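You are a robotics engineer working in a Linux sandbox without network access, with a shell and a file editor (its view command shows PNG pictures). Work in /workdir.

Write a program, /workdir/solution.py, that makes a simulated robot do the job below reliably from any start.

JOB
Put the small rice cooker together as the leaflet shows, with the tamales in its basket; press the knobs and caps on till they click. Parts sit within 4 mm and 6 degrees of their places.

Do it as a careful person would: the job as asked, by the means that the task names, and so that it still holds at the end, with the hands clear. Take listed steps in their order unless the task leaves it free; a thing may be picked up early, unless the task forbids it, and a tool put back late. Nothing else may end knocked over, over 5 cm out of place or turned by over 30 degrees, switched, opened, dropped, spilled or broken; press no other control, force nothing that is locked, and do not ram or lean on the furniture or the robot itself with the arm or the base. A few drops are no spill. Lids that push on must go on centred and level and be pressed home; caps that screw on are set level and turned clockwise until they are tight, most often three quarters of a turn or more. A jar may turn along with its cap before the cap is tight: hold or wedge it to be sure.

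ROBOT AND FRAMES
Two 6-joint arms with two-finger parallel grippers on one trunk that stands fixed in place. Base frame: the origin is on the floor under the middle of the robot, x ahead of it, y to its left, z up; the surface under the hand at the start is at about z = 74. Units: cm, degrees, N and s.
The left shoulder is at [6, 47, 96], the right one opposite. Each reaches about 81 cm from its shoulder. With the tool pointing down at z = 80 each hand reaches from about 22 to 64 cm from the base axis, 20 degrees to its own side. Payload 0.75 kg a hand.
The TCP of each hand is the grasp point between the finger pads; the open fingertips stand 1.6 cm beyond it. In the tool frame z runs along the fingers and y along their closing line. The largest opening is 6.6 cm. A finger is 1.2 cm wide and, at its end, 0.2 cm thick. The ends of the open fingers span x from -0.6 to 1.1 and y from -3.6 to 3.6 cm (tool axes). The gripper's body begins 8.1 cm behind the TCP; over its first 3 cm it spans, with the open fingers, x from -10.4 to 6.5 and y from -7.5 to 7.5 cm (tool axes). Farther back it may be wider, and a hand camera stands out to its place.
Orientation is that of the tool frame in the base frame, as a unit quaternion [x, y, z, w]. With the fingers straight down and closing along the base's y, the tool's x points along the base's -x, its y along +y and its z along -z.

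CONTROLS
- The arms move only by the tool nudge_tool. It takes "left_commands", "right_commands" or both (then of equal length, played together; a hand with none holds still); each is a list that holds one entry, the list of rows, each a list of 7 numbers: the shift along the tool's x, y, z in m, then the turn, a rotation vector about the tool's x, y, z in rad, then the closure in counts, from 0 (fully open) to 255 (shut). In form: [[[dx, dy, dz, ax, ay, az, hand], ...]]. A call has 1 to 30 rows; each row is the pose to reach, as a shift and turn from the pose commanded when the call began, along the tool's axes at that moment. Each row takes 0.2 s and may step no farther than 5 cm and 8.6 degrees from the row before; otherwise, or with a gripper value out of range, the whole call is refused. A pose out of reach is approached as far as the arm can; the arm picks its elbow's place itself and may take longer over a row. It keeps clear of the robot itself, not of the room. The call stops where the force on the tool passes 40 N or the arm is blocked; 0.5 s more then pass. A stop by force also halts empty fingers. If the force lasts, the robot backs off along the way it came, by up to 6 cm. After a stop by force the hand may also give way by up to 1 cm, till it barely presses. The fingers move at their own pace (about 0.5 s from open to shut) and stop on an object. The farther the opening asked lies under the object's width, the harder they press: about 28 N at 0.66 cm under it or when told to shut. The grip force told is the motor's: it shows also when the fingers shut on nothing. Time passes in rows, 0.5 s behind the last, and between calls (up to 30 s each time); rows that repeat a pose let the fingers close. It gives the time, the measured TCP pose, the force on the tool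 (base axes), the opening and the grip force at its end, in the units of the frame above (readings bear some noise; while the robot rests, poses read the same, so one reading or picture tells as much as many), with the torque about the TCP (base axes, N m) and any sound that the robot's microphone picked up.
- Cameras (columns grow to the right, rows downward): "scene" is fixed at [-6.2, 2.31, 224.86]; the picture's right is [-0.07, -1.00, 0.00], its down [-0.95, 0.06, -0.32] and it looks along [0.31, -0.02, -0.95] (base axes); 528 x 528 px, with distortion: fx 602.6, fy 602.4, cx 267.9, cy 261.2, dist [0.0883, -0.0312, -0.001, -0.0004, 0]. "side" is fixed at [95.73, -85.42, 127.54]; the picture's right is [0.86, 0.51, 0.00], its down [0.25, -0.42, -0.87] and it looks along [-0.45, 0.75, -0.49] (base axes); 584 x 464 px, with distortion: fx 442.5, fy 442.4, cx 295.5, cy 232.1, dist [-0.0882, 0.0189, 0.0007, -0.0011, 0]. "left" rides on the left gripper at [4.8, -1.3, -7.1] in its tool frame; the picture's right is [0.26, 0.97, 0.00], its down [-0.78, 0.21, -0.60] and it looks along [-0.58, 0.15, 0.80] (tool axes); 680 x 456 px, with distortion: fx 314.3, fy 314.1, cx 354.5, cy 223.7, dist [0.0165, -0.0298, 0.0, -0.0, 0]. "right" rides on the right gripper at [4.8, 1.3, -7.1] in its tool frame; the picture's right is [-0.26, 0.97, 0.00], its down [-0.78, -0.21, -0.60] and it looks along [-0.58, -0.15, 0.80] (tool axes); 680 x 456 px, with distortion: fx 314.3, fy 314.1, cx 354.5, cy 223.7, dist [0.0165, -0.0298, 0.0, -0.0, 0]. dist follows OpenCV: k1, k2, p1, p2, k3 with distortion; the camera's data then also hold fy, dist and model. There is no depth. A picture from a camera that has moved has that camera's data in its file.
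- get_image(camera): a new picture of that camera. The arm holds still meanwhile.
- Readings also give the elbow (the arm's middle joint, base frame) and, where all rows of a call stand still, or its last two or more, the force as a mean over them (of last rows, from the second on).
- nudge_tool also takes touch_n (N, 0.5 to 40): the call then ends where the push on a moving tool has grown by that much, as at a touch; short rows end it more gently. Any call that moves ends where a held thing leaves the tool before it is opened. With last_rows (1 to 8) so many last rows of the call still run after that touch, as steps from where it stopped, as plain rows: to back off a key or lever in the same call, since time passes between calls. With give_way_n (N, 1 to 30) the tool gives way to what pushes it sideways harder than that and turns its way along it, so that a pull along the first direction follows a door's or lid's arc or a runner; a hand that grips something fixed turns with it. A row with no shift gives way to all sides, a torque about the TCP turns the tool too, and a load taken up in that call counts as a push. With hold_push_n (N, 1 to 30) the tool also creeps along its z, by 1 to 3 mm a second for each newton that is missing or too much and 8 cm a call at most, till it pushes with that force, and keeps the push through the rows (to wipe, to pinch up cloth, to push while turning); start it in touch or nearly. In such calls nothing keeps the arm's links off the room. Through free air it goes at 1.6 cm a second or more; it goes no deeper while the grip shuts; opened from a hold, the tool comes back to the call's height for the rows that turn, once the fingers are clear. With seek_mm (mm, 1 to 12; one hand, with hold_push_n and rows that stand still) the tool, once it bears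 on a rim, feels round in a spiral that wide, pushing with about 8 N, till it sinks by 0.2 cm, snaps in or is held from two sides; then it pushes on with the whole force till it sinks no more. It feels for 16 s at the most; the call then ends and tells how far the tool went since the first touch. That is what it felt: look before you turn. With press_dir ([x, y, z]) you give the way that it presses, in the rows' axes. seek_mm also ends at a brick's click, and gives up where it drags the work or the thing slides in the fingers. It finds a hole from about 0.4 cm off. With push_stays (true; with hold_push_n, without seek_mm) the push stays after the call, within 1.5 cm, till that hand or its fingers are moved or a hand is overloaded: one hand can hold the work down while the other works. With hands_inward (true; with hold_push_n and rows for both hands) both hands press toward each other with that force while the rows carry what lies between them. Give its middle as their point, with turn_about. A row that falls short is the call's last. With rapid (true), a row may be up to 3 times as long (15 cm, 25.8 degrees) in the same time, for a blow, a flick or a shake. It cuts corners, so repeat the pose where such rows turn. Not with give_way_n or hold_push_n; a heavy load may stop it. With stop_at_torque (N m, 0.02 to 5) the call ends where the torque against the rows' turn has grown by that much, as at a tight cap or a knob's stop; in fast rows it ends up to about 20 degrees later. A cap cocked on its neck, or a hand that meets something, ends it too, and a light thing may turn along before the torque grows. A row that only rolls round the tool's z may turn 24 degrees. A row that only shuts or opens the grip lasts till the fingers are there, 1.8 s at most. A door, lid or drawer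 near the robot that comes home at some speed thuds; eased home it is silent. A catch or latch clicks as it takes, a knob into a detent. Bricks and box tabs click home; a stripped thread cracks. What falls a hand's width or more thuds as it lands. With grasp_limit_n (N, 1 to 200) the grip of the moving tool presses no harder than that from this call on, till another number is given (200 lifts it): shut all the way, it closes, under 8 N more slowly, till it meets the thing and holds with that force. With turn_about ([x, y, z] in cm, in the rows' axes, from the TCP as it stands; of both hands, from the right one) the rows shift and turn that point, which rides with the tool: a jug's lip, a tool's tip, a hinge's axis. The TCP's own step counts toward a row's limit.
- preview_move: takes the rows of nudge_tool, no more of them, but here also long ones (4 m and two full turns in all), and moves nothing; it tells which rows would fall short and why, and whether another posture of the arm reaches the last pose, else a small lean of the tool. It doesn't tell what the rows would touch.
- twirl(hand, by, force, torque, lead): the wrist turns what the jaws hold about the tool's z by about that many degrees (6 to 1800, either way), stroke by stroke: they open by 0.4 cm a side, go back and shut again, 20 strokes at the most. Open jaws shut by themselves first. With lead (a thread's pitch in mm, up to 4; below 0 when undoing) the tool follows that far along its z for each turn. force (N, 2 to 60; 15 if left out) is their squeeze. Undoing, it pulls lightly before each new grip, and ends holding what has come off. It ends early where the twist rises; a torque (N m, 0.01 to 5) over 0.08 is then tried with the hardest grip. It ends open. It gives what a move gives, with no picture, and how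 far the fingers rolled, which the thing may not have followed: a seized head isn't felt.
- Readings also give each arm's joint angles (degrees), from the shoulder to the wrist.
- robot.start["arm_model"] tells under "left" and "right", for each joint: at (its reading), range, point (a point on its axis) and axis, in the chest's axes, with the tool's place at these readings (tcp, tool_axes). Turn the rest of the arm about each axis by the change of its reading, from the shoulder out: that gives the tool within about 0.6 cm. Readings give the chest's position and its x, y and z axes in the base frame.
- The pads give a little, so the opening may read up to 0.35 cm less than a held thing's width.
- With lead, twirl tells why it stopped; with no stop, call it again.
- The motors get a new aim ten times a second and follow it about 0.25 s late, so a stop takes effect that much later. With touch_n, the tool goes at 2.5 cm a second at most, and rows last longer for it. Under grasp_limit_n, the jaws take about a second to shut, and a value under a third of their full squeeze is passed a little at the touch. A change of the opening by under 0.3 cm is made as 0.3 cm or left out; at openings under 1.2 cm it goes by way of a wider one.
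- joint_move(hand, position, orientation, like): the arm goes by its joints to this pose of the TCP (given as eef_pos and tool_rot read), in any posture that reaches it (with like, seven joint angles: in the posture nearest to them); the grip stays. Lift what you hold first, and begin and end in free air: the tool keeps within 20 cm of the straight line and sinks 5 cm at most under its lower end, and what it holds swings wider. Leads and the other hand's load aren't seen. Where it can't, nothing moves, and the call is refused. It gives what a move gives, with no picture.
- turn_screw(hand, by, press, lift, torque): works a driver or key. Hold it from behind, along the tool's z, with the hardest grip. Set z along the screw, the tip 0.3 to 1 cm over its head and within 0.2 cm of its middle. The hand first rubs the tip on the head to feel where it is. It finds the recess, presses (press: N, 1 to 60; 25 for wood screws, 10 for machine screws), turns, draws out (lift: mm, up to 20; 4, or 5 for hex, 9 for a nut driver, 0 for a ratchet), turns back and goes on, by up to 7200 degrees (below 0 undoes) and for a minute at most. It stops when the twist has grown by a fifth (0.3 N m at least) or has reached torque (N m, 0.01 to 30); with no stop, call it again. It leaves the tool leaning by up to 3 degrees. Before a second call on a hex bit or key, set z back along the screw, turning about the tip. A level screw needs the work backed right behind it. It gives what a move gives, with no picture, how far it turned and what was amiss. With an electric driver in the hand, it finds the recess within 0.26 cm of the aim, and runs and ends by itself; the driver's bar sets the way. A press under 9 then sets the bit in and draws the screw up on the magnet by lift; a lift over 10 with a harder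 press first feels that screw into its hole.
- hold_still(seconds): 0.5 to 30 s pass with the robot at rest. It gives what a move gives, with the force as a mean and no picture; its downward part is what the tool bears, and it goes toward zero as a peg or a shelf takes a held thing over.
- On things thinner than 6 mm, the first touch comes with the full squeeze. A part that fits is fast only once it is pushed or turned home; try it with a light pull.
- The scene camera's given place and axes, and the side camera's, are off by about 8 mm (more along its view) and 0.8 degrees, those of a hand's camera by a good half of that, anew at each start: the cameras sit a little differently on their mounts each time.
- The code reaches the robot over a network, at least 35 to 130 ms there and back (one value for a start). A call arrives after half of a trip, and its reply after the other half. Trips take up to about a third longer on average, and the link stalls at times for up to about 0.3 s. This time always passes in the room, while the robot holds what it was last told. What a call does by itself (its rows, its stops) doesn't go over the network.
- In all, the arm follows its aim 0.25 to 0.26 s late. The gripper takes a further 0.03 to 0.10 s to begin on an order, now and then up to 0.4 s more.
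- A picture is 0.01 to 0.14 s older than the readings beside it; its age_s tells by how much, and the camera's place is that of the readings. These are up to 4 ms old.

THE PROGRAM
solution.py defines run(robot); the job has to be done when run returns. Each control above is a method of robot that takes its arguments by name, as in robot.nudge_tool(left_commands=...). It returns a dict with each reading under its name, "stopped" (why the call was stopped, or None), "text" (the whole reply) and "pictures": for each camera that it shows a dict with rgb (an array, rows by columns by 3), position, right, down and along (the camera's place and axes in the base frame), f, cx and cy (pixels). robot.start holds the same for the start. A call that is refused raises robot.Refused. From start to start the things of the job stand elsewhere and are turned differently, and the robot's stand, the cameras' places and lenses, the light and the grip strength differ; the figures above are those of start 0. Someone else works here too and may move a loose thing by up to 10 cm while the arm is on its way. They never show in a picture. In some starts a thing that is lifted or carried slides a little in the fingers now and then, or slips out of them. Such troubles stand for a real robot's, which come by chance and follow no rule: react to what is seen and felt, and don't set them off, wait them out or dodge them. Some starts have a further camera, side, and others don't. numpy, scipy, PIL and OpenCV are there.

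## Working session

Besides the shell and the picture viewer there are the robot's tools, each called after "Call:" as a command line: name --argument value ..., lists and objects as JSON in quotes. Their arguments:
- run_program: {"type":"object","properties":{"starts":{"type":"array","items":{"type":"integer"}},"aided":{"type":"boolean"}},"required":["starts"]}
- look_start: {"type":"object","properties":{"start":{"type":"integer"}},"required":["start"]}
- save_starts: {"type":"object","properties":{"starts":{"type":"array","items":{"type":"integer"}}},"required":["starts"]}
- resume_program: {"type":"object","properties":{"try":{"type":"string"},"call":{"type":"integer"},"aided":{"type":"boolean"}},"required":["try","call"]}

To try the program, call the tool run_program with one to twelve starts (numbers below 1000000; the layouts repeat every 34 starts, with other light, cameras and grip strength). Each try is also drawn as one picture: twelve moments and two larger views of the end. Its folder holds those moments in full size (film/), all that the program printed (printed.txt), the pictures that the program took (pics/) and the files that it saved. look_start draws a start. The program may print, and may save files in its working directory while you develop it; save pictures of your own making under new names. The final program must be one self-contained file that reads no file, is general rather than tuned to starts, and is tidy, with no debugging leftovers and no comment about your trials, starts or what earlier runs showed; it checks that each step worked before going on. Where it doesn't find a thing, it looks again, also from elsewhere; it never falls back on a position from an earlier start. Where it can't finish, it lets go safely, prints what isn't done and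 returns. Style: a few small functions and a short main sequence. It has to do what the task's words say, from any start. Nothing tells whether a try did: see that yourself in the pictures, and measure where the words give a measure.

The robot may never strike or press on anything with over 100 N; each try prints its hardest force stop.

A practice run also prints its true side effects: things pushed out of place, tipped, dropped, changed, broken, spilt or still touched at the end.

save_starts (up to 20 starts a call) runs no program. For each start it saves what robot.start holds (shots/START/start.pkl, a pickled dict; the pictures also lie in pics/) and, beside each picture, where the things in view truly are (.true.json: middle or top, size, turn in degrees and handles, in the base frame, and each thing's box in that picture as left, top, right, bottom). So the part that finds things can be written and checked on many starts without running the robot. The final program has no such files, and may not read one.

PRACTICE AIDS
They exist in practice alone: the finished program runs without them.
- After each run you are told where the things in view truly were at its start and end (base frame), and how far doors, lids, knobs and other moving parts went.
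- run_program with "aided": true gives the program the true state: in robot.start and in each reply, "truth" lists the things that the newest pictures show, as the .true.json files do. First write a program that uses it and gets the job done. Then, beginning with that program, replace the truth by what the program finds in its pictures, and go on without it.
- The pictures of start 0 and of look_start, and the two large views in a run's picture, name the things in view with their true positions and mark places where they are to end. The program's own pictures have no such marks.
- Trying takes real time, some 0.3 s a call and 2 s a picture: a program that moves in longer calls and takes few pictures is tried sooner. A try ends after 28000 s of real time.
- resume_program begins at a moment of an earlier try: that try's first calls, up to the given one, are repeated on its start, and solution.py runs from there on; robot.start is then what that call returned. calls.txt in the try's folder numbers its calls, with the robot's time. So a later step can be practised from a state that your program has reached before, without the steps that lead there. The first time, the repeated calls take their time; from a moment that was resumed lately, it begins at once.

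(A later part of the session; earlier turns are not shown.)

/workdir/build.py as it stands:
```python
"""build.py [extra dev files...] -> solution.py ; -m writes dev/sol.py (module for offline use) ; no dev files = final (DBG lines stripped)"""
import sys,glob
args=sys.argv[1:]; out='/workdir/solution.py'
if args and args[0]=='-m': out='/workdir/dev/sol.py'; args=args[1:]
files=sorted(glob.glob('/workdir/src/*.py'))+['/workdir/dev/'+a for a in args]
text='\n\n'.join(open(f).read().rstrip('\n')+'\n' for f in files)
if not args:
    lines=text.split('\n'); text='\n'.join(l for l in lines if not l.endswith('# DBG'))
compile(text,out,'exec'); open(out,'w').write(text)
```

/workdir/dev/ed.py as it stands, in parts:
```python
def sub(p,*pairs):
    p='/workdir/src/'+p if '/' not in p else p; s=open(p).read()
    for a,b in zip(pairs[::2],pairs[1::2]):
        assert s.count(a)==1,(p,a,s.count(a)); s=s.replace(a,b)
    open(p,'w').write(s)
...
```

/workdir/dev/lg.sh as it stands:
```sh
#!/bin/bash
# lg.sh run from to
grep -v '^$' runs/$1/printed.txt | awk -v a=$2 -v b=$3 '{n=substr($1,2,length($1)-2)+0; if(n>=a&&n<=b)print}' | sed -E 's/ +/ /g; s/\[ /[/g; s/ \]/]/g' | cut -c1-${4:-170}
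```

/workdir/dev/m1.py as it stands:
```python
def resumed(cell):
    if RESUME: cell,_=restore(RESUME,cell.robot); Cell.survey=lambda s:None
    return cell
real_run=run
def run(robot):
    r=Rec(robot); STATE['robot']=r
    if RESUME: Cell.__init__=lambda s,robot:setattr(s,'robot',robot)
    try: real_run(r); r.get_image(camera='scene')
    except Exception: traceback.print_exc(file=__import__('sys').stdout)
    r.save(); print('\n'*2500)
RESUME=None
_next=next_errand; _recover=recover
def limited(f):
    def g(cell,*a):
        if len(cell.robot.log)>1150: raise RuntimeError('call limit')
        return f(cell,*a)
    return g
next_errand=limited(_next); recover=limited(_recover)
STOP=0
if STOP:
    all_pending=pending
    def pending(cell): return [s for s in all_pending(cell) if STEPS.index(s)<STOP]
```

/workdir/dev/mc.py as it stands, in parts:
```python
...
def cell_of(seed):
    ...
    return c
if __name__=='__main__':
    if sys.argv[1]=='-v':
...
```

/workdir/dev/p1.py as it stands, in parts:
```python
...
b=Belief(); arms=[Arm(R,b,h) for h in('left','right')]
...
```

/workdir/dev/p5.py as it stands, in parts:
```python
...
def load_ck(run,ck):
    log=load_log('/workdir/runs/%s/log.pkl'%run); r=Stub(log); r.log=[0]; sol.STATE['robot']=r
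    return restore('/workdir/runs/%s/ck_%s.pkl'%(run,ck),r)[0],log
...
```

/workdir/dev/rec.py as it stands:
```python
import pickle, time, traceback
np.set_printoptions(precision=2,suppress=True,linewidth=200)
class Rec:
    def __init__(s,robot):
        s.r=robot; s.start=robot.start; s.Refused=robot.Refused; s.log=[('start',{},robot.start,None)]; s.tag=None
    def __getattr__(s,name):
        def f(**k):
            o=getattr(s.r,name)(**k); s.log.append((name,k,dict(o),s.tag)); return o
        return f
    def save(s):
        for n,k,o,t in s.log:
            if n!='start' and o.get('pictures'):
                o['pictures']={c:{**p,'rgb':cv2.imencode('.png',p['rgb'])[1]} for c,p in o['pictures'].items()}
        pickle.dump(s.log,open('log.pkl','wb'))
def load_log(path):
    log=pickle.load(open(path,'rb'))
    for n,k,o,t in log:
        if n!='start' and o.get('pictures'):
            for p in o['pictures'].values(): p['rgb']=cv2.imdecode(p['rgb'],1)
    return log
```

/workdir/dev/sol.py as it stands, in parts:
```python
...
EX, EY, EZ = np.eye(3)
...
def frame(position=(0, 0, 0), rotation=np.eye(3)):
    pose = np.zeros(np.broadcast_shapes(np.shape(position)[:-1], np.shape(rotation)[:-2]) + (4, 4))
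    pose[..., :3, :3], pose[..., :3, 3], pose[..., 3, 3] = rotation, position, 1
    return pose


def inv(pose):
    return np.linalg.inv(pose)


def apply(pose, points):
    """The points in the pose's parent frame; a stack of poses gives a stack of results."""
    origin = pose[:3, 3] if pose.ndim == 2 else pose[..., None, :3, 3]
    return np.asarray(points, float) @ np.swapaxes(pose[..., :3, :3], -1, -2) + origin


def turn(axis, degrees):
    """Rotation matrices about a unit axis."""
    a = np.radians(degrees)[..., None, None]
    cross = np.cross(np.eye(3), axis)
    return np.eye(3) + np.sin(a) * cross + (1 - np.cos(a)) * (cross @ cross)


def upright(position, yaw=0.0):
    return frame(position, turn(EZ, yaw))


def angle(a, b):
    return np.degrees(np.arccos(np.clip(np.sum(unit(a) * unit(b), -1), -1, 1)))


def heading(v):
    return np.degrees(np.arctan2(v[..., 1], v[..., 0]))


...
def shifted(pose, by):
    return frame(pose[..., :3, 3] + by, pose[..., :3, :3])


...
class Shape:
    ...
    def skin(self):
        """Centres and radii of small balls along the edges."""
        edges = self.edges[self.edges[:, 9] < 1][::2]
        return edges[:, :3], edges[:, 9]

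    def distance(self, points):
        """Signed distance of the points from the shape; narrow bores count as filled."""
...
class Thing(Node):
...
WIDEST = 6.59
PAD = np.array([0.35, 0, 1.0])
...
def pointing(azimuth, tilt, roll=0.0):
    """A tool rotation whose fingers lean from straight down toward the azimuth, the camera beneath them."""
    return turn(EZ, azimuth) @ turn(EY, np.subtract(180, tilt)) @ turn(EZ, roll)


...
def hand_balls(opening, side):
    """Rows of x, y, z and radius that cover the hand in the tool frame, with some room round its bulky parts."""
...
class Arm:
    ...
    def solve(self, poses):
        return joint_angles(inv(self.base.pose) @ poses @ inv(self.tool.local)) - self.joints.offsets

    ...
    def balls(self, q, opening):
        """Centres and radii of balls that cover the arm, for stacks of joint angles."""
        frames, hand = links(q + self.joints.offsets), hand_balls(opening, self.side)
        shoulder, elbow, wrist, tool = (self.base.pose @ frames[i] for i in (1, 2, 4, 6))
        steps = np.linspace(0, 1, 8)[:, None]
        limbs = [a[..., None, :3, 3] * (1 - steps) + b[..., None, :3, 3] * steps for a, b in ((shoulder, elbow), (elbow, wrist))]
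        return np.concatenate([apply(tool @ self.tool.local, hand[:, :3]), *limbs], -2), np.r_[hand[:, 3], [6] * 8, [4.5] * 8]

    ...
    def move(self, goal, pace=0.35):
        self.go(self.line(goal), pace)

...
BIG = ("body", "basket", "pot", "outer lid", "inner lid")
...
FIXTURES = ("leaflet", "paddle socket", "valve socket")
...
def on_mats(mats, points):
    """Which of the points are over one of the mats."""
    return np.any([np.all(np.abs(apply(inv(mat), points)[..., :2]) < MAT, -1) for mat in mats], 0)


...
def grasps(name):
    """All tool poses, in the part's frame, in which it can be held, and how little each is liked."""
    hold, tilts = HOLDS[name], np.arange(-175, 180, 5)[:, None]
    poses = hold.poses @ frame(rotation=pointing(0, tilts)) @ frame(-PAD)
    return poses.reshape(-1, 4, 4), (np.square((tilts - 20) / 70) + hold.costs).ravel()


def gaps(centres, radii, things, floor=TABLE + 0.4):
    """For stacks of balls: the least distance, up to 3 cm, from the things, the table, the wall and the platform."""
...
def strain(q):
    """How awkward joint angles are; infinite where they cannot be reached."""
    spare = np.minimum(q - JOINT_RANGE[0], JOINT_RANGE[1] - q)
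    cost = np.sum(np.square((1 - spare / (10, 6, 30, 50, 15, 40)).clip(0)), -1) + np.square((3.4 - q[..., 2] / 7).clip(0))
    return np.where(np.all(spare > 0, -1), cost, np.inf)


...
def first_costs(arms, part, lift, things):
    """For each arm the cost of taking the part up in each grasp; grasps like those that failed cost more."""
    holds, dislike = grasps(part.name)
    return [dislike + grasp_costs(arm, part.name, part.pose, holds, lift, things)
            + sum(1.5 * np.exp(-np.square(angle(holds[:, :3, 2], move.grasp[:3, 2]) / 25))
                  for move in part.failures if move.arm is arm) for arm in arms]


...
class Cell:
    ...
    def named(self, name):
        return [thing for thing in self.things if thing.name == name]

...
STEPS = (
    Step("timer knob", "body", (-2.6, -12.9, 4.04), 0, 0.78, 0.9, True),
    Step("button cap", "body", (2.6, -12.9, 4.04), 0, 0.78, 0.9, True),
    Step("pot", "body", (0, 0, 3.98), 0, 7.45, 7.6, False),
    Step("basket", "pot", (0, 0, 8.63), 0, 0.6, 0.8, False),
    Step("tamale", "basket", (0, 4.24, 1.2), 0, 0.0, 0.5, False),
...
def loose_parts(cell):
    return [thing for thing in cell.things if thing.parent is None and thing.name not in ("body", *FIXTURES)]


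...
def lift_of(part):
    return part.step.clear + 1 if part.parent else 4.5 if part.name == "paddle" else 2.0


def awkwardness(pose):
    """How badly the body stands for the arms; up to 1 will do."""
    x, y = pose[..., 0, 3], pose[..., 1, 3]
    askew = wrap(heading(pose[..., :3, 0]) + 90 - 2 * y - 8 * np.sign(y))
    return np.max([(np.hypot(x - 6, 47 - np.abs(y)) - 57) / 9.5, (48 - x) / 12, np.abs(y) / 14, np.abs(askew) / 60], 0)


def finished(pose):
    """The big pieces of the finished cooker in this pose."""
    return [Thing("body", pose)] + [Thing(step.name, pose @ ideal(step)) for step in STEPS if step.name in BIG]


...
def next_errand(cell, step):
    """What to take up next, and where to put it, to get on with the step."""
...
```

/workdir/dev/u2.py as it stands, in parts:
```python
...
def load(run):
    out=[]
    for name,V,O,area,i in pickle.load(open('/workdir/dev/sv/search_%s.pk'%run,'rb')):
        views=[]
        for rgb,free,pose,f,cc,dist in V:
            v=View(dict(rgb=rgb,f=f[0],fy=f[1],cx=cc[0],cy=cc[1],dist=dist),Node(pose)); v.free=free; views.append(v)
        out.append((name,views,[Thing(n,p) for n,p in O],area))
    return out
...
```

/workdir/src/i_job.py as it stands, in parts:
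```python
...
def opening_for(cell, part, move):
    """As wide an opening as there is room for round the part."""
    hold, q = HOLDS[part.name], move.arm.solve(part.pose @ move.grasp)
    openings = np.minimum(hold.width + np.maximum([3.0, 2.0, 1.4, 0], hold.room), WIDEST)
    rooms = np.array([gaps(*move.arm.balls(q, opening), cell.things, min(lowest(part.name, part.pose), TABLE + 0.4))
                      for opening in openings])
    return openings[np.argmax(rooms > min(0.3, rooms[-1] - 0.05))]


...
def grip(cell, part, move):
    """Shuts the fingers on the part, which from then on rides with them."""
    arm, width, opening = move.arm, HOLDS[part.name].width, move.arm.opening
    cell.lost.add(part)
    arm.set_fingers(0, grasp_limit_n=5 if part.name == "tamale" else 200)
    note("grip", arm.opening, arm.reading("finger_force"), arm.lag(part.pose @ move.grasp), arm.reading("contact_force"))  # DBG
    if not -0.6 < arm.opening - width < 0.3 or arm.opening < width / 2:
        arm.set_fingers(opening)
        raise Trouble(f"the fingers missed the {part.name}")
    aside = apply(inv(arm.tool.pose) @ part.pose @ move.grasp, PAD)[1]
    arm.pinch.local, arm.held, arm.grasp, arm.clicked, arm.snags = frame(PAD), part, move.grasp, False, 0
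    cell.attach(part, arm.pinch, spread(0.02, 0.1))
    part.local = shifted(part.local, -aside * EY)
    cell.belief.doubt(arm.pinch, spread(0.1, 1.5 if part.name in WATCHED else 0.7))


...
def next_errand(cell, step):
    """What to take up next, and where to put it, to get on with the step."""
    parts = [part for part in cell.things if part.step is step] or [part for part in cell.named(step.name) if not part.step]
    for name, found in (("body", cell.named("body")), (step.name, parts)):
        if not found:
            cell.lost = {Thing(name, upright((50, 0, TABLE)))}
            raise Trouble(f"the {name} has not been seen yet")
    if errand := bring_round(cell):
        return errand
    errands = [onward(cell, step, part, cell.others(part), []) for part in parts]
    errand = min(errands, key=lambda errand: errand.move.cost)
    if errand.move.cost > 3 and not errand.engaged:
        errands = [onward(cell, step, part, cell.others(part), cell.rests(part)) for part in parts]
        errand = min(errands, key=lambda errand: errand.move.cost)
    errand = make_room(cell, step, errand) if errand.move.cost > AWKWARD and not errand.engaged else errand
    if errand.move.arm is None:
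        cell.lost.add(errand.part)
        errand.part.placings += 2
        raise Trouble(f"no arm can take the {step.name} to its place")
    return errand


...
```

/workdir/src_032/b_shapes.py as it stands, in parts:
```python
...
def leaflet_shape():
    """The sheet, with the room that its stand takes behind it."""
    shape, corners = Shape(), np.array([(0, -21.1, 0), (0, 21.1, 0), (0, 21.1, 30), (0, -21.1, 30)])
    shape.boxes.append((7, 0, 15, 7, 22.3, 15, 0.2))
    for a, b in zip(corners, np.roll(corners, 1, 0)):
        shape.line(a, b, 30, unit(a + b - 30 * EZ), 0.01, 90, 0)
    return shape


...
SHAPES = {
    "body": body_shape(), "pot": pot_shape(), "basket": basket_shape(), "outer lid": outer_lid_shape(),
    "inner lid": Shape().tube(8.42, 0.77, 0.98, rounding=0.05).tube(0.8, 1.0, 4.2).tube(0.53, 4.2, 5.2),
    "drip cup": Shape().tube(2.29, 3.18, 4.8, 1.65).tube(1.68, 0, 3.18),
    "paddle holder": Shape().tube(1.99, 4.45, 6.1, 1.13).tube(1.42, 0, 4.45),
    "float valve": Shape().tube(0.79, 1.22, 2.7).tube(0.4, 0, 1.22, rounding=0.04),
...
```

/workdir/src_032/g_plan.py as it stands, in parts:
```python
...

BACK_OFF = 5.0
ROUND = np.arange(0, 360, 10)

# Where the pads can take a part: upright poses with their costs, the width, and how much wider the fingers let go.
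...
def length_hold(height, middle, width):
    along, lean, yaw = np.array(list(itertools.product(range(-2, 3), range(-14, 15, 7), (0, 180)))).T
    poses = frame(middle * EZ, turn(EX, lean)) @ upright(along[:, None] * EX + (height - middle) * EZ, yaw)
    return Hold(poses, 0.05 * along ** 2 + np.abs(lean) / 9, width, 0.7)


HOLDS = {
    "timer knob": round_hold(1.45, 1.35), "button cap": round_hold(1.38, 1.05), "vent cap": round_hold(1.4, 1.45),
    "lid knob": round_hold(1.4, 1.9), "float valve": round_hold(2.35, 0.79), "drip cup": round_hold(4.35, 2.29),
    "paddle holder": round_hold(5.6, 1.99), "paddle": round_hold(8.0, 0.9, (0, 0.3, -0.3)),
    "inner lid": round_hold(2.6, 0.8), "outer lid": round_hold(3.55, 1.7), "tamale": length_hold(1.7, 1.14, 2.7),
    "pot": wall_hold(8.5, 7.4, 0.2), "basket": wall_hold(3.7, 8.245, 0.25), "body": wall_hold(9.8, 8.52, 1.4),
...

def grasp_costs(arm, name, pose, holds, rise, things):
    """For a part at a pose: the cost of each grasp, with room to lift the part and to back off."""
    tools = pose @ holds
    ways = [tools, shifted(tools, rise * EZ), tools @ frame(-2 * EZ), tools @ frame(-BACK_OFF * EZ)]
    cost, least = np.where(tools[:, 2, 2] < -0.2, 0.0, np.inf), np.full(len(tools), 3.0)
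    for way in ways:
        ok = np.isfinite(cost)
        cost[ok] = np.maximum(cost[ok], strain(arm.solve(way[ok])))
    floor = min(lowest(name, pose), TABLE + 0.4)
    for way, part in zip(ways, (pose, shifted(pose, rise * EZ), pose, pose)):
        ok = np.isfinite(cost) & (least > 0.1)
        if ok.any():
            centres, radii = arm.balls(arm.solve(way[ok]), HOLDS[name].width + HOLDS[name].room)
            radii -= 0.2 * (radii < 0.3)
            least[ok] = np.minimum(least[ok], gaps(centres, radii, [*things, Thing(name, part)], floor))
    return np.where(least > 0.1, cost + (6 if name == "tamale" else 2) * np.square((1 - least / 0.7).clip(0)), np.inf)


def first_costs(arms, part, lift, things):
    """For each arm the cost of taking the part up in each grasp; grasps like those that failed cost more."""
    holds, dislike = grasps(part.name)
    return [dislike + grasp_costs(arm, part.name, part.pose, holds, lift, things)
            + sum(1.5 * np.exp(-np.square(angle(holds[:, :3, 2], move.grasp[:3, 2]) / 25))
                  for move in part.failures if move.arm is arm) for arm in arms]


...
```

```bash
cd /workdir/dev && export OMP_NUM_THREADS=1; cat > x3.py <<'E'
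"""share of random moves after which a part cannot be taken up"""
from mc import *
order=[s.name for s in STEPS]
def trial(i,rng,count):
    c=cell_of(i); b=c.named('body')[0]; bad=0; n=0; out=[]
    if awkwardness(b.pose)>1.3 or i==28: return 0,0,[]
    for p in loose_parts(c):
        k=order.index(p.name)
        things=[t for t in c.things if t.name in FIXTURES]+[t for t in finished(b.pose) if t.name=='body' or order.index(t.name)<k]
        rest=[t for t in c.things if t is not p and t.name in order[k:]]
        got=0
        for _ in range(60):
            pose=shifted(p.pose,turn(EZ,rng.uniform(0,360))@EX*rng.uniform(5,10)); pts=apply(pose,p.shape.corners)
            pose[2,3]+=74+.4*on_mats(c.mats,pts).any()-pts[:,2].min()
            if pts[:,0].min()<25 or pts[:,1].max()>62 or pts[:,1].min()<-64: continue
            sk=apply(pose,p.shape.skin[0])
            if min(t.shape.distance(apply(inv(t.pose),sk)).min()-(0 if t.name=='leaflet' else 1) for t in things+rest)<0: continue
            if p.name in BIG and min(p.shape.distance(apply(inv(pose),apply(t.pose,t.shape.skin[0]))).min() for t in things+rest)<1: continue
            q=Thing(p.name,pose); n+=1; got+=1
            f=lambda th:np.min(first_costs(c.arms,q,lift_of(q),th))
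            if f(things)>8:
                why='reach' if f([])>8 else ','.join(t.name for t in things if f([t])>8) or 'several'
                out.append((i,p.name,pose[:2,3].round(1).tolist(),why,float(f(things).round(1)))); bad+=1; print(out[-1],flush=True)
            if got>=count: break
    return bad,n,out
if __name__=='__main__':
    B=N=0; O=[]
    for i in range(int(sys.argv[1]),34,2):
        bad,n,out=trial(i,np.random.default_rng(i),5); B+=bad; N+=n; O+=out
    print('bad',B,'of',N); pickle.dump(O,open('dev/x3_%s.pkl'%sys.argv[1],'wb'))
E
(timeout 560 python x3.py 0 > /tmp/a.txt & timeout 560 python x3.py 1 > /tmp/b.txt; wait); cat /tmp/a.txt /tmp/b.txt
```

```text
(2, 'paddle holder', [49.6, 0.7], 'body', inf)
(4, 'vent cap', [83.0, -38.6], 'reach', inf)
(4, 'vent cap', [82.1, -39.7], 'reach', inf)
(4, 'vent cap', [80.4, -40.9], 'reach', inf)
(12, 'basket', [78.0, -15.4], 'reach', inf)
(12, 'basket', [81.7, -20.8], 'reach', inf)
(12, 'basket', [77.4, -16.0], 'reach', inf)
(12, 'basket', [76.4, -14.2], 'reach', inf)
(12, 'float valve', [69.3, 10.9], 'body', inf)
(12, 'float valve', [71.5, 10.8], 'reach', inf)
(12, 'float valve', [69.0, 10.2], 'body,pot', inf)
(18, 'paddle holder', [42.9, -2.4], 'body', inf)
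(18, 'vent cap', [81.9, -35.4], 'reach', inf)
(18, 'vent cap', [81.2, -41.1], 'reach', inf)
(18, 'vent cap', [78.7, -25.1], 'reach', inf)
(20, 'button cap', [68.5, 3.5], 'reach', inf)
(20, 'button cap', [64.9, 3.0], 'body', inf)
(20, 'button cap', [59.5, 2.7], 'body', inf)
(22, 'timer knob', [45.9, -9.6], 'body', inf)
(24, 'basket', [77.3, -12.7], 'reach', inf)
(26, 'vent cap', [69.3, -6.8], 'reach', inf)
(26, 'vent cap', [64.0, -3.0], 'body,pot,basket,inner lid,outer lid', inf)
(26, 'vent cap', [74.4, -15.9], 'reach', inf)
(32, 'paddle', [71.8, -49.5], 'reach', inf)
bad 24 of 1050
(5, 'paddle holder', [61.3, -4.5], 'body', inf)
(5, 'paddle holder', [67.4, -2.8], 'body,pot', inf)
(13, 'vent cap', [81.1, -52.8], 'reach', inf)
(25, 'paddle', [77.1, -16.1], 'reach', inf)
(25, 'paddle', [74.2, -8.3], 'reach', inf)
(27, 'vent cap', [81.5, -41.2], 'reach', inf)
(27, 'vent cap', [83.4, -45.4], 'reach', inf)
(29, 'vent cap', [79.2, -23.6], 'reach', inf)
(31, 'paddle holder', [78.0, -20.5], 'reach', inf)
bad 9 of 1123
```

```bash
cd /workdir/dev && export OMP_NUM_THREADS=1; cat > x4.py <<'E'
from mc import *
c=cell_of(0); a=c.arms[1]
for name in ('vent cap','button cap','float valve','paddle holder','lid knob','basket'):
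    out=[]
    for R in np.arange(70,84,1.0):
        q=Thing(name,upright((6+R,-47,74))); f=first_costs(c.arms,q,2,[])[1]; G=grasps(name)[0][f.argmin()]
        if np.isfinite(f.min()): out.append('%d:%.1f/t%d/e%d'%(R,f.min(),angle(G[:3,2],-EZ).round(),a.solve(q.pose@G)[2]))
    print(name,' '.join(out))
q=Thing('vent cap',upright((6+75,-47,74)))
for t in (45,50,55,60,65):
    T=frame((81,-47,75.4),pointing(0,t))@frame(-PAD); j=a.solve(T); print(t,j.round(), a.solve(shifted(T,2*EZ)).round())
    if np.isfinite(j).all():
        cen,r=a.balls(j,4.5); h=cen[:,2]-r-74; print(h.min().round(2),np.argsort(h)[:3],hand_balls(4.5,-1)[min(np.argmin(h),60)])
E
python x4.py
```

```text
vent cap 70:0.1/t40/e38 71:0.3/t50/e40 72:0.6/t45/e34 73:1.1/t50/e34
button cap 70:0.1/t40/e38 71:0.3/t50/e40 72:0.6/t45/e34 73:1.1/t50/e34
float valve 70:0.1/t40/e39 71:0.2/t40/e34 72:0.4/t45/e34 73:0.9/t50/e35 74:2.4/t50/e31
paddle holder 70:0.1/t40/e40 71:0.1/t40/e35 72:0.2/t45/e35 73:0.3/t45/e30 74:0.6/t50/e30 75:1.1/t55/e30 76:2.1/t60/e29
lid knob 70:0.1/t40/e38 71:0.3/t50/e40 72:0.6/t45/e34 73:1.1/t50/e34
basket 70:0.0/t30/e40 71:0.0/t35/e41 72:0.1/t40/e42 73:0.1/t40/e37 74:0.1/t45/e37 75:0.4/t45/e31 76:1.1/t50/e31
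45 [-0. nan nan nan nan nan] [-0. 90.  7.  0. 38. -0.]
50 [-0. 86. 22.  0. 23. -0.] [-0. 83. 23.  0. 23. -0.]
0.6 [48 32 34] [0.78 2.38 1.54 0.12]
55 [-0. 83. 30.  0. 12. -0.] [-0. 81. 31.  0. 13. -0.]
0.48 [ 0 32 48] [ 5.5   1.45 -7.8   1.75]
60 [-0. 83. 35.  0.  3. -0.] [-0. 80. 37.  0.  4. -0.]
-0.41 [ 0 32 48] [ 5.5   1.45 -7.8   1.75]
65 [  -0.   83.   38.  180.    6. -180.] [  -0.   80.   40.  180.    5. -180.]
-1.3 [ 0  1 48] [ 5.5   1.45 -7.8   1.75]
```

```bash
cd /workdir && dev/lg.sh 033_start264 530 606 190; echo; dev/lg.sh 033_start274 196 262 190
```

```text
[531] peck [0.14 -0.05 2.65] of 3.18 F 2.4 [1.8, 3.7, 3.7]
[532] down drip cup 0.00 off [-0.01 -0.05 -0.] t0.1 y0.0 hand [-0.01 -0.01 0.03] [0.4 0. -0.4]
[535] cooker body 0.61 116
[535] cooker outer lid 0.56 42
[535] placed drip cup 0.68/0.62 off [0. 0.03 -0.02] t0.6 y0.0 | err [0.02 0.08 -0.11] T0 z5.2
[535] final drip cup 0.06 off [0.02 -0.01 -0.] t0.0 y0.0 | err [0.02 0.06 -0.1] T0 z5.2
[535] checkpoint 535 t=778
[535] plan paddle right 0.43 True tilt 55.0 lean 0.0 0.0 -0.1 roll 0.0
[540] rolls [0.61 0.6 0.58 0.33 0.32 0.31 0.54]
[540] pick paddle 0.61/0.68 | err [0.1 0.33 0.38] T90 dy-1
[542] rolls [0.49 0.48 0.48 0.34 0.48 0.47 0.39 0.52 0.22 0.37 0.37 0.25 0.42 0.44]
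[542] pick paddle 0.54/0.49 | err [0.04 0.33 0.39] T90 dy-2
[542] TROUBLE the paddle stands otherwise than was thought
[545] checkpoint 545 t=798
[545] plan paddle right 2.53 True tilt 50.0 lean 0.0 0.0 -0.1 roll 0.0
[549] rolls [0.33 0.35 0.36 0.38 0.4 0.4 0.42 0.43 0.44 0.28 0.32 0.32 0.46 0.49 0.49]
[549] pick paddle 0.52/0.65 | err [0.02 0.24 0.38] T90 dy-3
[549] TROUBLE the paddle stands otherwise than was thought
[551] checkpoint 551 t=805
[551] plan paddle right 0.55 True tilt 60.0 lean 0.0 0.0 0.4 roll 0.0
[555] rolls [0.25 0.27 0.27 0.46 0.46 0.46 0.2 0.23 0.23 0.53 0.18 0.17 0.17]
[555] pick paddle 0.56/0.00 | err [0.03 0.25 0.38] T90 dy-1
[555] TROUBLE the paddle stands otherwise than was thought
[557] checkpoint 557 t=812
[557] plan paddle right 3.45 True tilt 75.0 lean 0.0 0.0 -0.4 roll 0.0
[560] rolls [0.37 0.33 0.33 0.36 0.22 0.23 0.24 0.2 0.19 0.25 0.25 0.25 0.21 0.23 0.24]
[560] pick paddle 0.37/0.13 | err [0.05 0.25 0.38] T90 dy-1
[563] rolls [0.4 0.4 0.4 0.37 0.37 0.37 0.26 0.27 0.26 0.14 0.32 0.32 0.21 0.25 0.25]
[563] pick paddle 0.40/0.66 | err [0.05 0.25 0.38] T90 dy-1
[564] grip 1.6 33.1 [-0.08 -0.05 -0.06] [-6.4, 2.8, 1.6]
[566] held paddle 0.41/0.50 | err [0.05 0.15 0.38] T91 dy1 hand [0. 0.11 0.04] [0.6 -0.4 -1.1]
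[572] cooker body 0.69 210
[572] cooker outer lid 0.69 116
[572] cooker paddle holder 0.62 66
[572] held paddle 0.43/0.29 | err [0.14 -0.17 -0.03] T3 dy3 hand [0.01 0.09 0.06] [0.6 -0.5 -1.]
[572] over paddle 0.00/0.29 off [-0.13 0.18 8.55] t0.3 y0.4 | err [0.18 -0.2 -0.05] T3 dy3 z8.9 hand [0.01 0.09 0.06] [0.6 -0.5 -1.]
[575] cooker body 0.69 209
[575] cooker outer lid 0.71 115
[575] cooker paddle holder 0.63 66
[575] held paddle 0.44/0.38 | err [0.14 -0.11 0.03] T2 dy3 hand [-0.03 0.07 0.11] [0.4 -0.7 -1.]
[575] over paddle 0.00/0.38 off [-0.16 -0.08 7.12] t0.4 y0.4 | err [0.18 -0.13 0.02] T2 dy3 z7.5 hand [-0.03 0.07 0.11] [0.4 -0.7 -1.]
[578] peck [0.06 0.06 5.63] of 5.650000000000015 F 3.5 [-0.9, -0.1, 7.6]
[579] risen [-0.01 -0.1 0.21]
[581] peck [-0.07 0.05 5.51] of 5.650000000000015 F 2.0 [1.2, -0.2, 4.0]
[582] peck [0.08 -0.03 4.87] of 5.650000000000015 F 2.0 [-3.9, -1.5, 3.6]
[583] down paddle 0.00 off [-0.06 -0.08 0.07] t0.1 y0.4 hand [-0.03 0.07 0.11] [0.4 -0.7 -1.]
[585] cooker body 0.69 209
[585] cooker outer lid 0.72 116
[585] cooker paddle holder 0.56 66
[585] held paddle 0.56/0.25 | err [0.06 -0.07 -0.15] T0 dy3 hand [0.09 0.04 0.29] [0.4 -0.7 -0.7]
[585] over paddle 0.00/0.25 off [-0.11 0.02 -0.06] t0.1 y0.4 | err [-0.01 -0.1 -0.16] T0 dy3 z0.5 hand [0.09 0.04 0.29] [0.4 -0.7 -0.7]
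[589] cooker body 0.68 209
[589] cooker outer lid 0.71 116
[589] cooker paddle holder 0.63 64
[589] held paddle 0.53/0.24 | err [0.03 -0.07 -0.1] T0 dy3 hand [0.09 0.04 0.31] [0.5 -0.8 -0.5]
[589] over paddle 0.00/0.24 off [-0.11 -0.01 0.08] t0.2 y0.2 | err [0.05 -0.05 -0.12] T0 dy3 z0.6 hand [0.09 0.04 0.31] [0.5 -0.8 -0.5]
[596] cooker body 0.69 164
[596] cooker outer lid 0.67 86
[596] cooker paddle holder 0.55 81
[596] rolls [0.58 0.57 0.57 0.56 0.29 0.32 0.32]
[596] placed paddle 0.58/0.33 off [-0.13 -0.01 0.] t0.2 y2.8 | err [-0.01 -0.12 -0.1] T0 dy0 z0.5
[596] final paddle 0.47 off [-0.13 -0.01 -0.] t0.2 y2.8 | err [-0.01 -0.13 -0.1] T0 dy0 z0.5
[596] checkpoint 596 t=882

[200] pick tamale 0.70/0.04 | err [0.02 -0. -0.2] T0 dy-0
[204] pick tamale 0.59/0.06 | err [-0.03 -0.02 -0.18] T0 dy-0
[205] grip 2.73 3.1 [0.27 -0.17 0.13] [0.5, -1.4, -0.3]
[207] held tamale 0.73/0.04 | err [-0.08 -0.01 -0.23] T0 dy-1 hand [-0.06 0.02 0.03] [0.1 -0.7 0.3]
[208] TROUBLE the left arm was stopped: stopped in row 7 (left hand): the held thing left the tool; the commanded pose is now the measured one
[218] search tamale 2 0.47 [55.79 1.28 74.02] 4.0
[218] checkpoint 218 t=359
[218] TROUBLE no arm can take the tamale to its place
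[225] search tamale 2 0.08 [52.54 -10.61 74.21] 1.0
[231] search tamale 4 0.29 [55.36 6.1 73.76] 1.0
[243] search tamale 8 0.27 [48.17 50.97 74.1] 0.0
[260] search tamale 14 0.55 [39.4 20.24 74.21] 2.0
[260] checkpoint 260 t=444
[260] plan tamale left 2.14 True tilt 0.0 lean 0.0 0.4 1.3 roll 0.0
```

```bash
cd /workdir/dev && python - <<'E'
from ed import *
sub('b_shapes.py','(7, 0, 15, 7, 22.3, 15, 0.2)','(7, 0, 15, 7, 21.4, 15, 0.2)')
E
cd /workdir && python build.py -m rec.py dbg.py && cd dev && export OMP_NUM_THREADS=1 && python - <<'E'
from p5 import *
for ck in (74,86,98,120):
    c,log=load_ck('033_start266',ck)
    l=c.named('leaflet')[0]; l.shape=SHAPES['leaflet']
    p=c.named('button cap')[0]; why(c,p); p.failures=[]
    try:
        e=next_errand(c,STEPS[1]); print(e.move.cost,e.move.final,e.move.target[:3,3], angle(e.move.grasp[:3,2],-EZ))
    except Trouble as t: print(t)
E
cat > x5.py <<'E'
"""leaflet estimates across starts of one layout"""
from p5 import *
import os,collections
D=collections.defaultdict(list)
for d in sorted(glob.glob('/workdir/runs/03[023]_start*')):
    cks=sorted(int(f.split('_')[-1][:-4]) for f in glob.glob(d+'/ck_*.pkl'))
    if not cks: continue
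    try: c,log=load_ck(os.path.basename(d),cks[0])
    except Exception as e: continue
    l=c.named('leaflet'); b=c.named('pot')[0]
    if l: D[int(d.split('start')[1])%34].append((l[0].pose[:3,3].round(1).tolist(),round(heading(l[0].pose[:3,1])-90,1),b.pose[:2,3].round(1).tolist()))
for k,v in sorted(D.items()):
    if len(v)>1: print(k,v)
E
python x5.py
```

```text
button cap [74.67 47.33 73.88]
   left 127 best 0.24 leaflet az -40.0 tilt 45.0 direct 0
   right no IK
no arm can take the button cap to its place
button cap [74.23 47.31 74.14]
   left 138 best 0.2 leaflet az -40.0 tilt 45.0 direct 0
   right no IK
no arm can take the button cap to its place
button cap [74.27 47.39 74.18]
   left 138 best 0.27 leaflet az -40.0 tilt 45.0 direct 0
   right no IK
no arm can take the button cap to its place
button cap [74.18 47.26 74.14]
   left 133 best 0.11 leaflet az -40.0 tilt 45.0 direct 0
   right no IK
no arm can take the button cap to its place
2 [([67.1, 27.0, 74.4], np.float64(2.0), [50.4, 27.0]), ([67.1, 26.4, 74.1], np.float64(0.9), [50.0, 26.4]), ([67.2, 26.3, 74.1], np.float64(0.8), [50.0, 26.4]), ([66.8, 27.5, 74.5], np.float64(1.6), [50.1, 27.5])]
6 [([71.8, 26.1, 74.2], np.float64(-3.9), [55.5, 26.7]), ([71.8, 27.2, 74.6], np.float64(-3.2), [55.6, 27.5])]
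7 [([71.9, 26.9, 74.4], np.float64(-7.5), [55.5, 22.2]), ([72.2, 26.5, 74.3], np.float64(-7.7), [55.8, 21.9])]
17 [([73.0, 33.8, 74.4], np.float64(11.2), [57.5, 31.4]), ([73.1, 33.9, 74.3], np.float64(11.1), [57.6, 31.5])]
25 [([68.7, 18.7, 74.2], np.float64(3.6), [55.7, 22.9]), ([68.5, 18.6, 74.4], np.float64(3.6), [55.8, 22.7])]
26 [([72.7, 18.7, 74.3], np.float64(10.6), [56.3, 22.7]), ([72.5, 18.2, 74.5], np.float64(10.2), [56.2, 22.4])]
27 [([73.3, 29.7, 74.3], np.float64(1.9), [60.5, 27.5]), ([73.1, 30.0, 74.2], np.float64(2.1), [60.4, 27.6])]
28 [([69.6, 24.1, 74.4], np.float64(-4.8), [56.8, 21.0]), ([69.5, 23.8, 74.3], np.float64(-4.9), [56.9, 20.8])]
32 [([70.0, 18.2, 74.1], np.float64(7.5), [54.9, 21.0]), ([70.1, 18.7, 74.4], np.float64(8.1), [54.9, 21.5])]
```

```bash
cd /workdir/dev && export OMP_NUM_THREADS=1 && python - <<'E'
from p5 import *
c,log=load_ck('033_start266',74)
l=c.named('leaflet')[0]; l.shape=SHAPES['leaflet']
p=c.named('button cap')[0]; a=c.arms[0]
for az in (-20,-30,-40,-50):
  for t in (35,40,45,50,55):
    T=frame(p.pose[:3,3]+1.38*EZ,pointing(az,t))@frame(-PAD); row=[]
    for W in (T,shifted(T,2*EZ),T@frame(-2*EZ),T@frame(-5*EZ)):
        q=a.solve(W)
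        if not np.isfinite(q).all(): row.append('nan'); continue
        cen,r=a.balls(q[None],3.7); r-=.2*(r<.3); d=l.shape.distance(apply(inv(l.pose),cen[0]))-r
        row.append('s%.1f L%.2f(%d) room%.1f'%(strain(q),d.min(),d.argmin(),gaps(cen,r,[],73.88)[0]))
    print(az,t,a.solve(T).round(),row)
print(pickle.load(open('../shots/0/start.pkl','rb'))['arm_model']['left'])
E
```

```text
-20 35 [  4.  76.  34. -20.  39.  38.] ['s0.1 L-0.58(53) room0.8', 's0.1 L-0.27(51) room2.8', 's0.0 L0.27(51) room2.4', 's0.0 L2.29(47) room3.0']
-20 40 [  5.  74.  41. -30.  31.  48.] ['s0.0 L-0.54(53) room0.8', 's0.0 L-0.24(51) room2.8', 's0.0 L0.41(51) room2.3', 's0.0 L2.49(47) room3.0']
-20 45 [  5.  73.  47. -44.  25.  62.] ['s0.0 L-0.50(53) room0.8', 's0.0 L-0.22(51) room2.8', 's0.0 L0.55(51) room2.2', 's0.1 L2.65(47) room3.0']
-20 50 [  6.  72.  52. -63.  21.  81.] ['s0.1 L-0.46(53) room0.8', 's0.1 L-0.19(51) room2.8', 's0.1 L0.66(49) room2.1', 's0.1 L2.79(47) room3.0']
-20 55 [  6.  72.  55. -85.  21. 103.] ['s0.2 L-0.42(53) room0.5', 's0.1 L-0.16(51) room2.5', 's0.1 L0.71(49) room1.6', 's0.1 L2.90(47) room3.0']
-30 35 [  6.  80.  27. -26.  47.  51.] ['s1.0 L-0.37(53) room0.8', 's0.5 L-0.11(51) room2.8', 's0.1 L0.69(51) room2.4', 's0.0 L2.71(47) room3.0']
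-30 40 [  7.  77.  35. -35.  40.  60.] ['s0.2 L-0.30(53) room0.8', 's0.0 L-0.05(51) room2.8', 's0.0 L0.86(51) room2.3', 's0.0 L2.92(47) room2.4']
-30 45 [  7.  76.  40. -46.  35.  71.] ['s0.0 L-0.21(53) room0.8', 's0.0 L0.02(51) room2.8', 's0.0 L0.96(49) room2.2', 's0.0 L3.11(47) room1.6']
-30 50 [  8.  75.  45. -60.  33.  85.] ['s0.0 L-0.11(53) room0.8', 's0.0 L0.08(51) room2.7', 's0.0 L1.05(49) room2.0', 's0.0 L3.26(47) room0.8']
-30 55 [  9.  75.  48. -74.  32.  99.] ['s0.0 L-0.02(53) room0.5', 's0.0 L0.15(51) room2.2', 's0.0 L1.12(47) room1.3', 's0.0 L3.39(47) room0.1']
-40 35 [  7.  88.  11. -28.  59.  58.] ['sinf L-0.04(53) room0.8', 'sinf L0.21(51) room2.8', 's1.5 L1.12(51) room2.4', 's0.1 L3.12(47) room1.3']
-40 40 [  8.  83.  23. -36.  52.  67.] ['sinf L0.09(53) room0.8', 's1.2 L0.29(51) room2.2', 's0.4 L1.25(49) room1.3', 's0.0 L3.35(47) room0.1']
-40 45 [  9.  81.  29. -45.  47.  76.] ['sinf L0.17(51) room0.8', 's0.5 L0.37(51) room1.3', 's0.1 L1.32(47) room0.4', 's0.0 L3.55(47) room-1.0']
-40 50 [ 10.  80.  34. -55.  45.  86.] ['s0.8 L0.23(51) room0.5', 's0.2 L0.45(51) room0.5', 's0.0 L1.38(47) room-0.5', 's0.0 L3.72(47) room-2.0']
-40 55 [ 11.  80.  37. -65.  44.  95.] ['s0.7 L0.28(51) room-0.3', 's0.2 L0.49(49) room-0.3', 's0.0 L1.44(47) room-1.3', 's0.0 L3.87(47) room-2.9']
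-50 35 [ 8. nan nan nan nan nan] ['nan', 'nan', 'nan', 'sinf L3.51(47) room-0.5']
-50 40 [10. nan nan nan nan nan] ['nan', 'nan', 'sinf L1.56(47) room-0.5', 's1.3 L3.76(47) room-1.9']
-50 45 [11. nan nan nan nan nan] ['nan', 'sinf L0.64(47) room-0.5', 'sinf L1.64(47) room-1.6', 's0.5 L3.98(47) room-3.2']
-50 50 [ 12.  90.  12. -50.  60.  83.] ['sinf L0.52(51) room-1.5', 'sinf L0.63(47) room-1.5', 'sinf L1.73(47) room-2.7', 's0.3 L4.17(47) room-4.4']
-50 55 [ 13.  89.  17. -57.  58.  90.] ['sinf L0.59(51) room-2.4', 'sinf L0.63(47) room-2.4', 'sinf L1.80(47) room-3.6', 's0.3 L4.34(47) room-5.5']
{'at': [41.82, 12.51, 0.0, 79.93, 0.01, 88.27, 41.78], 'range': [[-175.0, 175.0], [-104.0, 70.0], [0.0, 0.0], [2.0, 178.0], [-175.0, 175.0], [-105.0, 126.0], [-175.0, 175.0]], 'point': [[6.0, 47.0, -4.8], [6.0, 47.0, 0.0], [6.0, 47.0, 0.0], [15.18, 38.79, 28.0], [30.07, 25.46, 27.15], [37.51, 18.8, 26.72], [37.41, 18.89, 16.25]], 'axis': [[0.0, 0.0, -1.0], [0.6668, 0.7452, 0.0], [0.0, 0.0, 0.0], [0.6668, 0.7452, 0.0], [-0.7445, 0.6662, 0.0426], [0.6668, 0.7452, -0.0002], [0.0094, -0.0082, 0.9999]], 'slides': [False, False, False, False, False, False, False], 'tcp': [37.33, 18.97, 6.75], 'tool_axes': [[-1.0, 0.0, 0.0086], [0.0001, 1.0, 0.0082], [-0.0086, 0.0082, -0.9999]]}
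```

```bash
cd /workdir/dev && python - <<'E'
from ed import *
sub('g_plan.py','''BACK_OFF = 5.0
''','''BACK_OFF = 5.0
SNUG = 0.7  # how much wider than a part the fingers have to be at the least
''',
'''+ np.abs(lean) / 9, width, 0.7)''','''+ np.abs(lean) / 9, width, SNUG)''',
'''def grasp_costs(arm, name, pose, holds, rise, things):''','''def grasp_costs(arm, name, pose, holds, rise, things, cramped=False):''',
'''HOLDS[name].width + HOLDS[name].room)''','''HOLDS[name].width + (SNUG if cramped else HOLDS[name].room))''',
'''grasp_costs(arm, part.name, part.pose, holds, lift, things)
''','''grasp_costs(arm, part.name, part.pose, holds, lift, things, part.cramped)
''')
sub('i_job.py','''    openings = np.minimum(hold.width + np.maximum([3.0, 2.0, 1.4, 0], hold.room), WIDEST)''',
'''    openings = np.minimum(hold.width + np.maximum([3.0, 2.0, 1.4, 0], SNUG if part.cramped else hold.room), WIDEST)''',
'''        errand.part.placings += 2
''','''        errand.part.placings, errand.part.cramped = errand.part.placings + 2, True
''')
E
grep -n -A14 "^class Thing" ../src/*.py
```

```text
../src/d_belief.py:24:class Thing(Node):
../src/d_belief.py-25-    def __init__(self, name, local, parent=None, shape=None):
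../src/d_belief.py-26-        super().__init__(local, parent)
../src/d_belief.py-27-        self.name, self.shape = name, shape or SHAPES[name]
../src/d_belief.py-28-        self.step, self.placings, self.clicked, self.failures = None, 0, False, []
../src/d_belief.py-29-
../src/d_belief.py-30-
../src/d_belief.py-31-class Belief:
../src/d_belief.py-32-    """A Kalman filter over nodes, fed by fitting outlines to the edges in pictures."""
../src/d_belief.py-33-
../src/d_belief.py-34-    def __init__(self):
../src/d_belief.py-35-        self.slots, self.cov, self.random = {}, np.zeros((0, 0)), np.random.default_rng(0)
../src/d_belief.py-36-
../src/d_belief.py-37-    def doubt(self, node, deviations, keep=0.0):
../src/d_belief.py-38-        """Makes the node uncertain by six deviations, or by rows of twists; `keep` is the share of the old error that stays."""
```

```bash
cd /workdir/dev && python - <<'E'
from ed import *
sub('d_belief.py','self.step, self.placings, self.clicked, self.failures = None, 0, False, []','self.step, self.placings, self.clicked, self.cramped, self.failures = None, 0, False, False, []')
sub('i_job.py','''    part.local = shifted(part.local, -aside * EY)
''','''    part.local, part.cramped = shifted(part.local, -aside * EY), False
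''')
s=open('/workdir/dev/m1.py').read().replace('RESUME=None',"RESUME='/workdir/runs/033_start266/ck_74.pkl'",1).replace('STOP=0','STOP=2',1)
open('/workdir/dev/m1.py','w').write(s)
E
tail -12 m1.py; sed -n '/def restore/,/^def /p' dbg.py; cat >> dbg.py <<'E'
Thing.cramped=False
E
cd /workdir && python build.py -m rec.py dbg.py && cd dev && export OMP_NUM_THREADS=1 && python - <<'E'
from p5 import *
for run,ck,k in (('033_start266',74,1),('033_start266',86,1),('033_start266',120,1),('032_start240',481,12)):
    c,log=load_ck(run,ck)
    l=c.named('leaflet')[0]; l.shape=SHAPES['leaflet']
    for _ in range(2):
        try:
            e=next_errand(c,STEPS[k]); print(e.move.cost,e.move.final,e.move.target[:3,3], angle(e.move.grasp[:3,2],-EZ), opening_for(c,e.part,e.move))
        except Trouble as t: print(t)
E
```

```text
RESUME='/workdir/runs/033_start266/ck_74.pkl'
_next=next_errand; _recover=recover
def limited(f):
    def g(cell,*a):
        if len(cell.robot.log)>1150: raise RuntimeError('call limit')
        return f(cell,*a)
    return g
next_errand=limited(_next); recover=limited(_recover)
STOP=2
if STOP:
    all_pending=pending
    def pending(cell): return [s for s in all_pending(cell) if STEPS.index(s)<STOP]
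def restore(path,robot):
    class U(pickle.Unpickler):
        def persistent_load(s,i): return globals()[i[1]] if i[0]=='c' else STEPS[i[1]] if i[0]=='t' else SHAPES[i[1]]
    cell,STATE['base'],extra=U(open(path,'rb')).load(); cell.robot=robot
    for a in cell.arms: a.robot=robot
    return cell,extra
no arm can take the button cap to its place
1.0449626242892804 True [37.27 -4.63 77.92] 50.0 2.8
no arm can take the button cap to its place
0.7374890886942189 True [37.27 -4.63 77.92] 50.0 2.8
no arm can take the button cap to its place
1.0186261664526708 True [37.25 -4.67 77.92] 50.0 2.8
no arm can take the paddle holder to its place
2.1323775349198195 True [43.92 -6.9  77.92] 60.00000000000001 4.68
```

```bash
cd /workdir && python build.py rec.py dbg.py m1.py; tail -3 runs/033_start266/calls.txt; sed -n 70,78p runs/033_start266/calls.txt | cut -c1-150; python - <<'E'
import pickle
log=pickle.load(open('/workdir/runs/033_start266/log.pkl','rb')); print(len(log),[l[0] for l in log[70:77]])
E
```

```text
150 248.0 s nudge_tool
151 249.0 s nudge_tool
152 249.0 s get_image
70 124.1 s nudge_tool
71 127.2 s nudge_tool
72 127.3 s get_image
73 130.2 s nudge_tool
74 130.2 s get_image
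75 132.9 s nudge_tool
76 133.9 s nudge_tool
77 136.5 s nudge_tool
78 136.5 s get_image
153 ['nudge_tool', 'nudge_tool', 'get_image', 'nudge_tool', 'get_image', 'nudge_tool', 'nudge_tool']
```

Call:
resume_program --try "033_start266" --call 74 --aided true

```text
start 266: the program ran to its end; ended at 213 s after 56 calls; force stops 0; side effects: none; picture: runs/034_start266/film.png
truly, at the start (base frame, cm): small cooker body middle [48.0, -2.1, 79.7], turned -93.0 degrees; small inner pot middle [56.9, 21.1, 79.1], turned -90.0 degrees; steamer basket middle [56.2, -27.5, 76.9], turned -90.0 degrees; tamale middle [33.3, 21.7, 75.5], turned -132.0 degrees; tamale middle [30.7, 2.8, 75.1], turned -88.0 degrees; tamale middle [30.6, -11.6, 75.1], turned -108.0 degrees; inner lid middle [40.6, -41.0, 77.0], turned -90.0 degrees; outer lid middle [43.3, 41.7, 76.4], turned -90.0 degrees; float valve middle [43.9, 16.3, 75.7], turned -64.0 degrees; drip cup middle [54.7, -46.8, 76.8], turned -54.0 degrees; paddle holder middle [39.0, -21.6, 77.4], turned -23.0 degrees; rice paddle middle [60.0, -56.5, 82.5], turned 40.0 degrees; lid knob middle [58.8, 34.7, 75.5], turned -60.0 degrees; vent cap middle [67.3, -8.8, 74.8], turned -33.0 degrees; timer knob middle [28.3, -20.9, 74.9], turned 97.0 degrees; button cap middle [65.7, 48.7, 74.8], turned -26.0 degrees
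truly, at the end (base frame, cm): small cooker body middle [48.0, -2.1, 79.7], turned -93.0 degrees; small inner pot middle [56.9, 21.1, 79.1], turned -90.0 degrees; steamer basket middle [56.2, -27.5, 76.9], turned -90.0 degrees; tamale middle [33.3, 21.7, 75.5], turned -132.0 degrees; tamale middle [30.7, 2.8, 75.1], turned -88.0 degrees; tamale middle [30.6, -11.6, 75.1], turned -108.0 degrees; inner lid middle [40.6, -41.0, 77.0], turned -90.0 degrees; outer lid middle [43.3, 41.7, 76.4], turned -90.0 degrees; float valve middle [43.9, 16.3, 75.7], turned -64.0 degrees; drip cup middle [54.7, -46.8, 76.8], turned -54.0 degrees; paddle holder middle [39.0, -21.6, 77.4], turned -23.0 degrees; rice paddle middle [60.0, -56.5, 82.5], turned 40.0 degrees; lid knob middle [58.8, 34.7, 75.5], turned -60.0 degrees; vent cap middle [67.3, -8.8, 74.8], turned -33.0 degrees; timer knob middle [37.9, 0.8, 78.9], turned 4.0 degrees; button cap middle [37.7, -4.4, 78.8], turned -10.0 degrees
```

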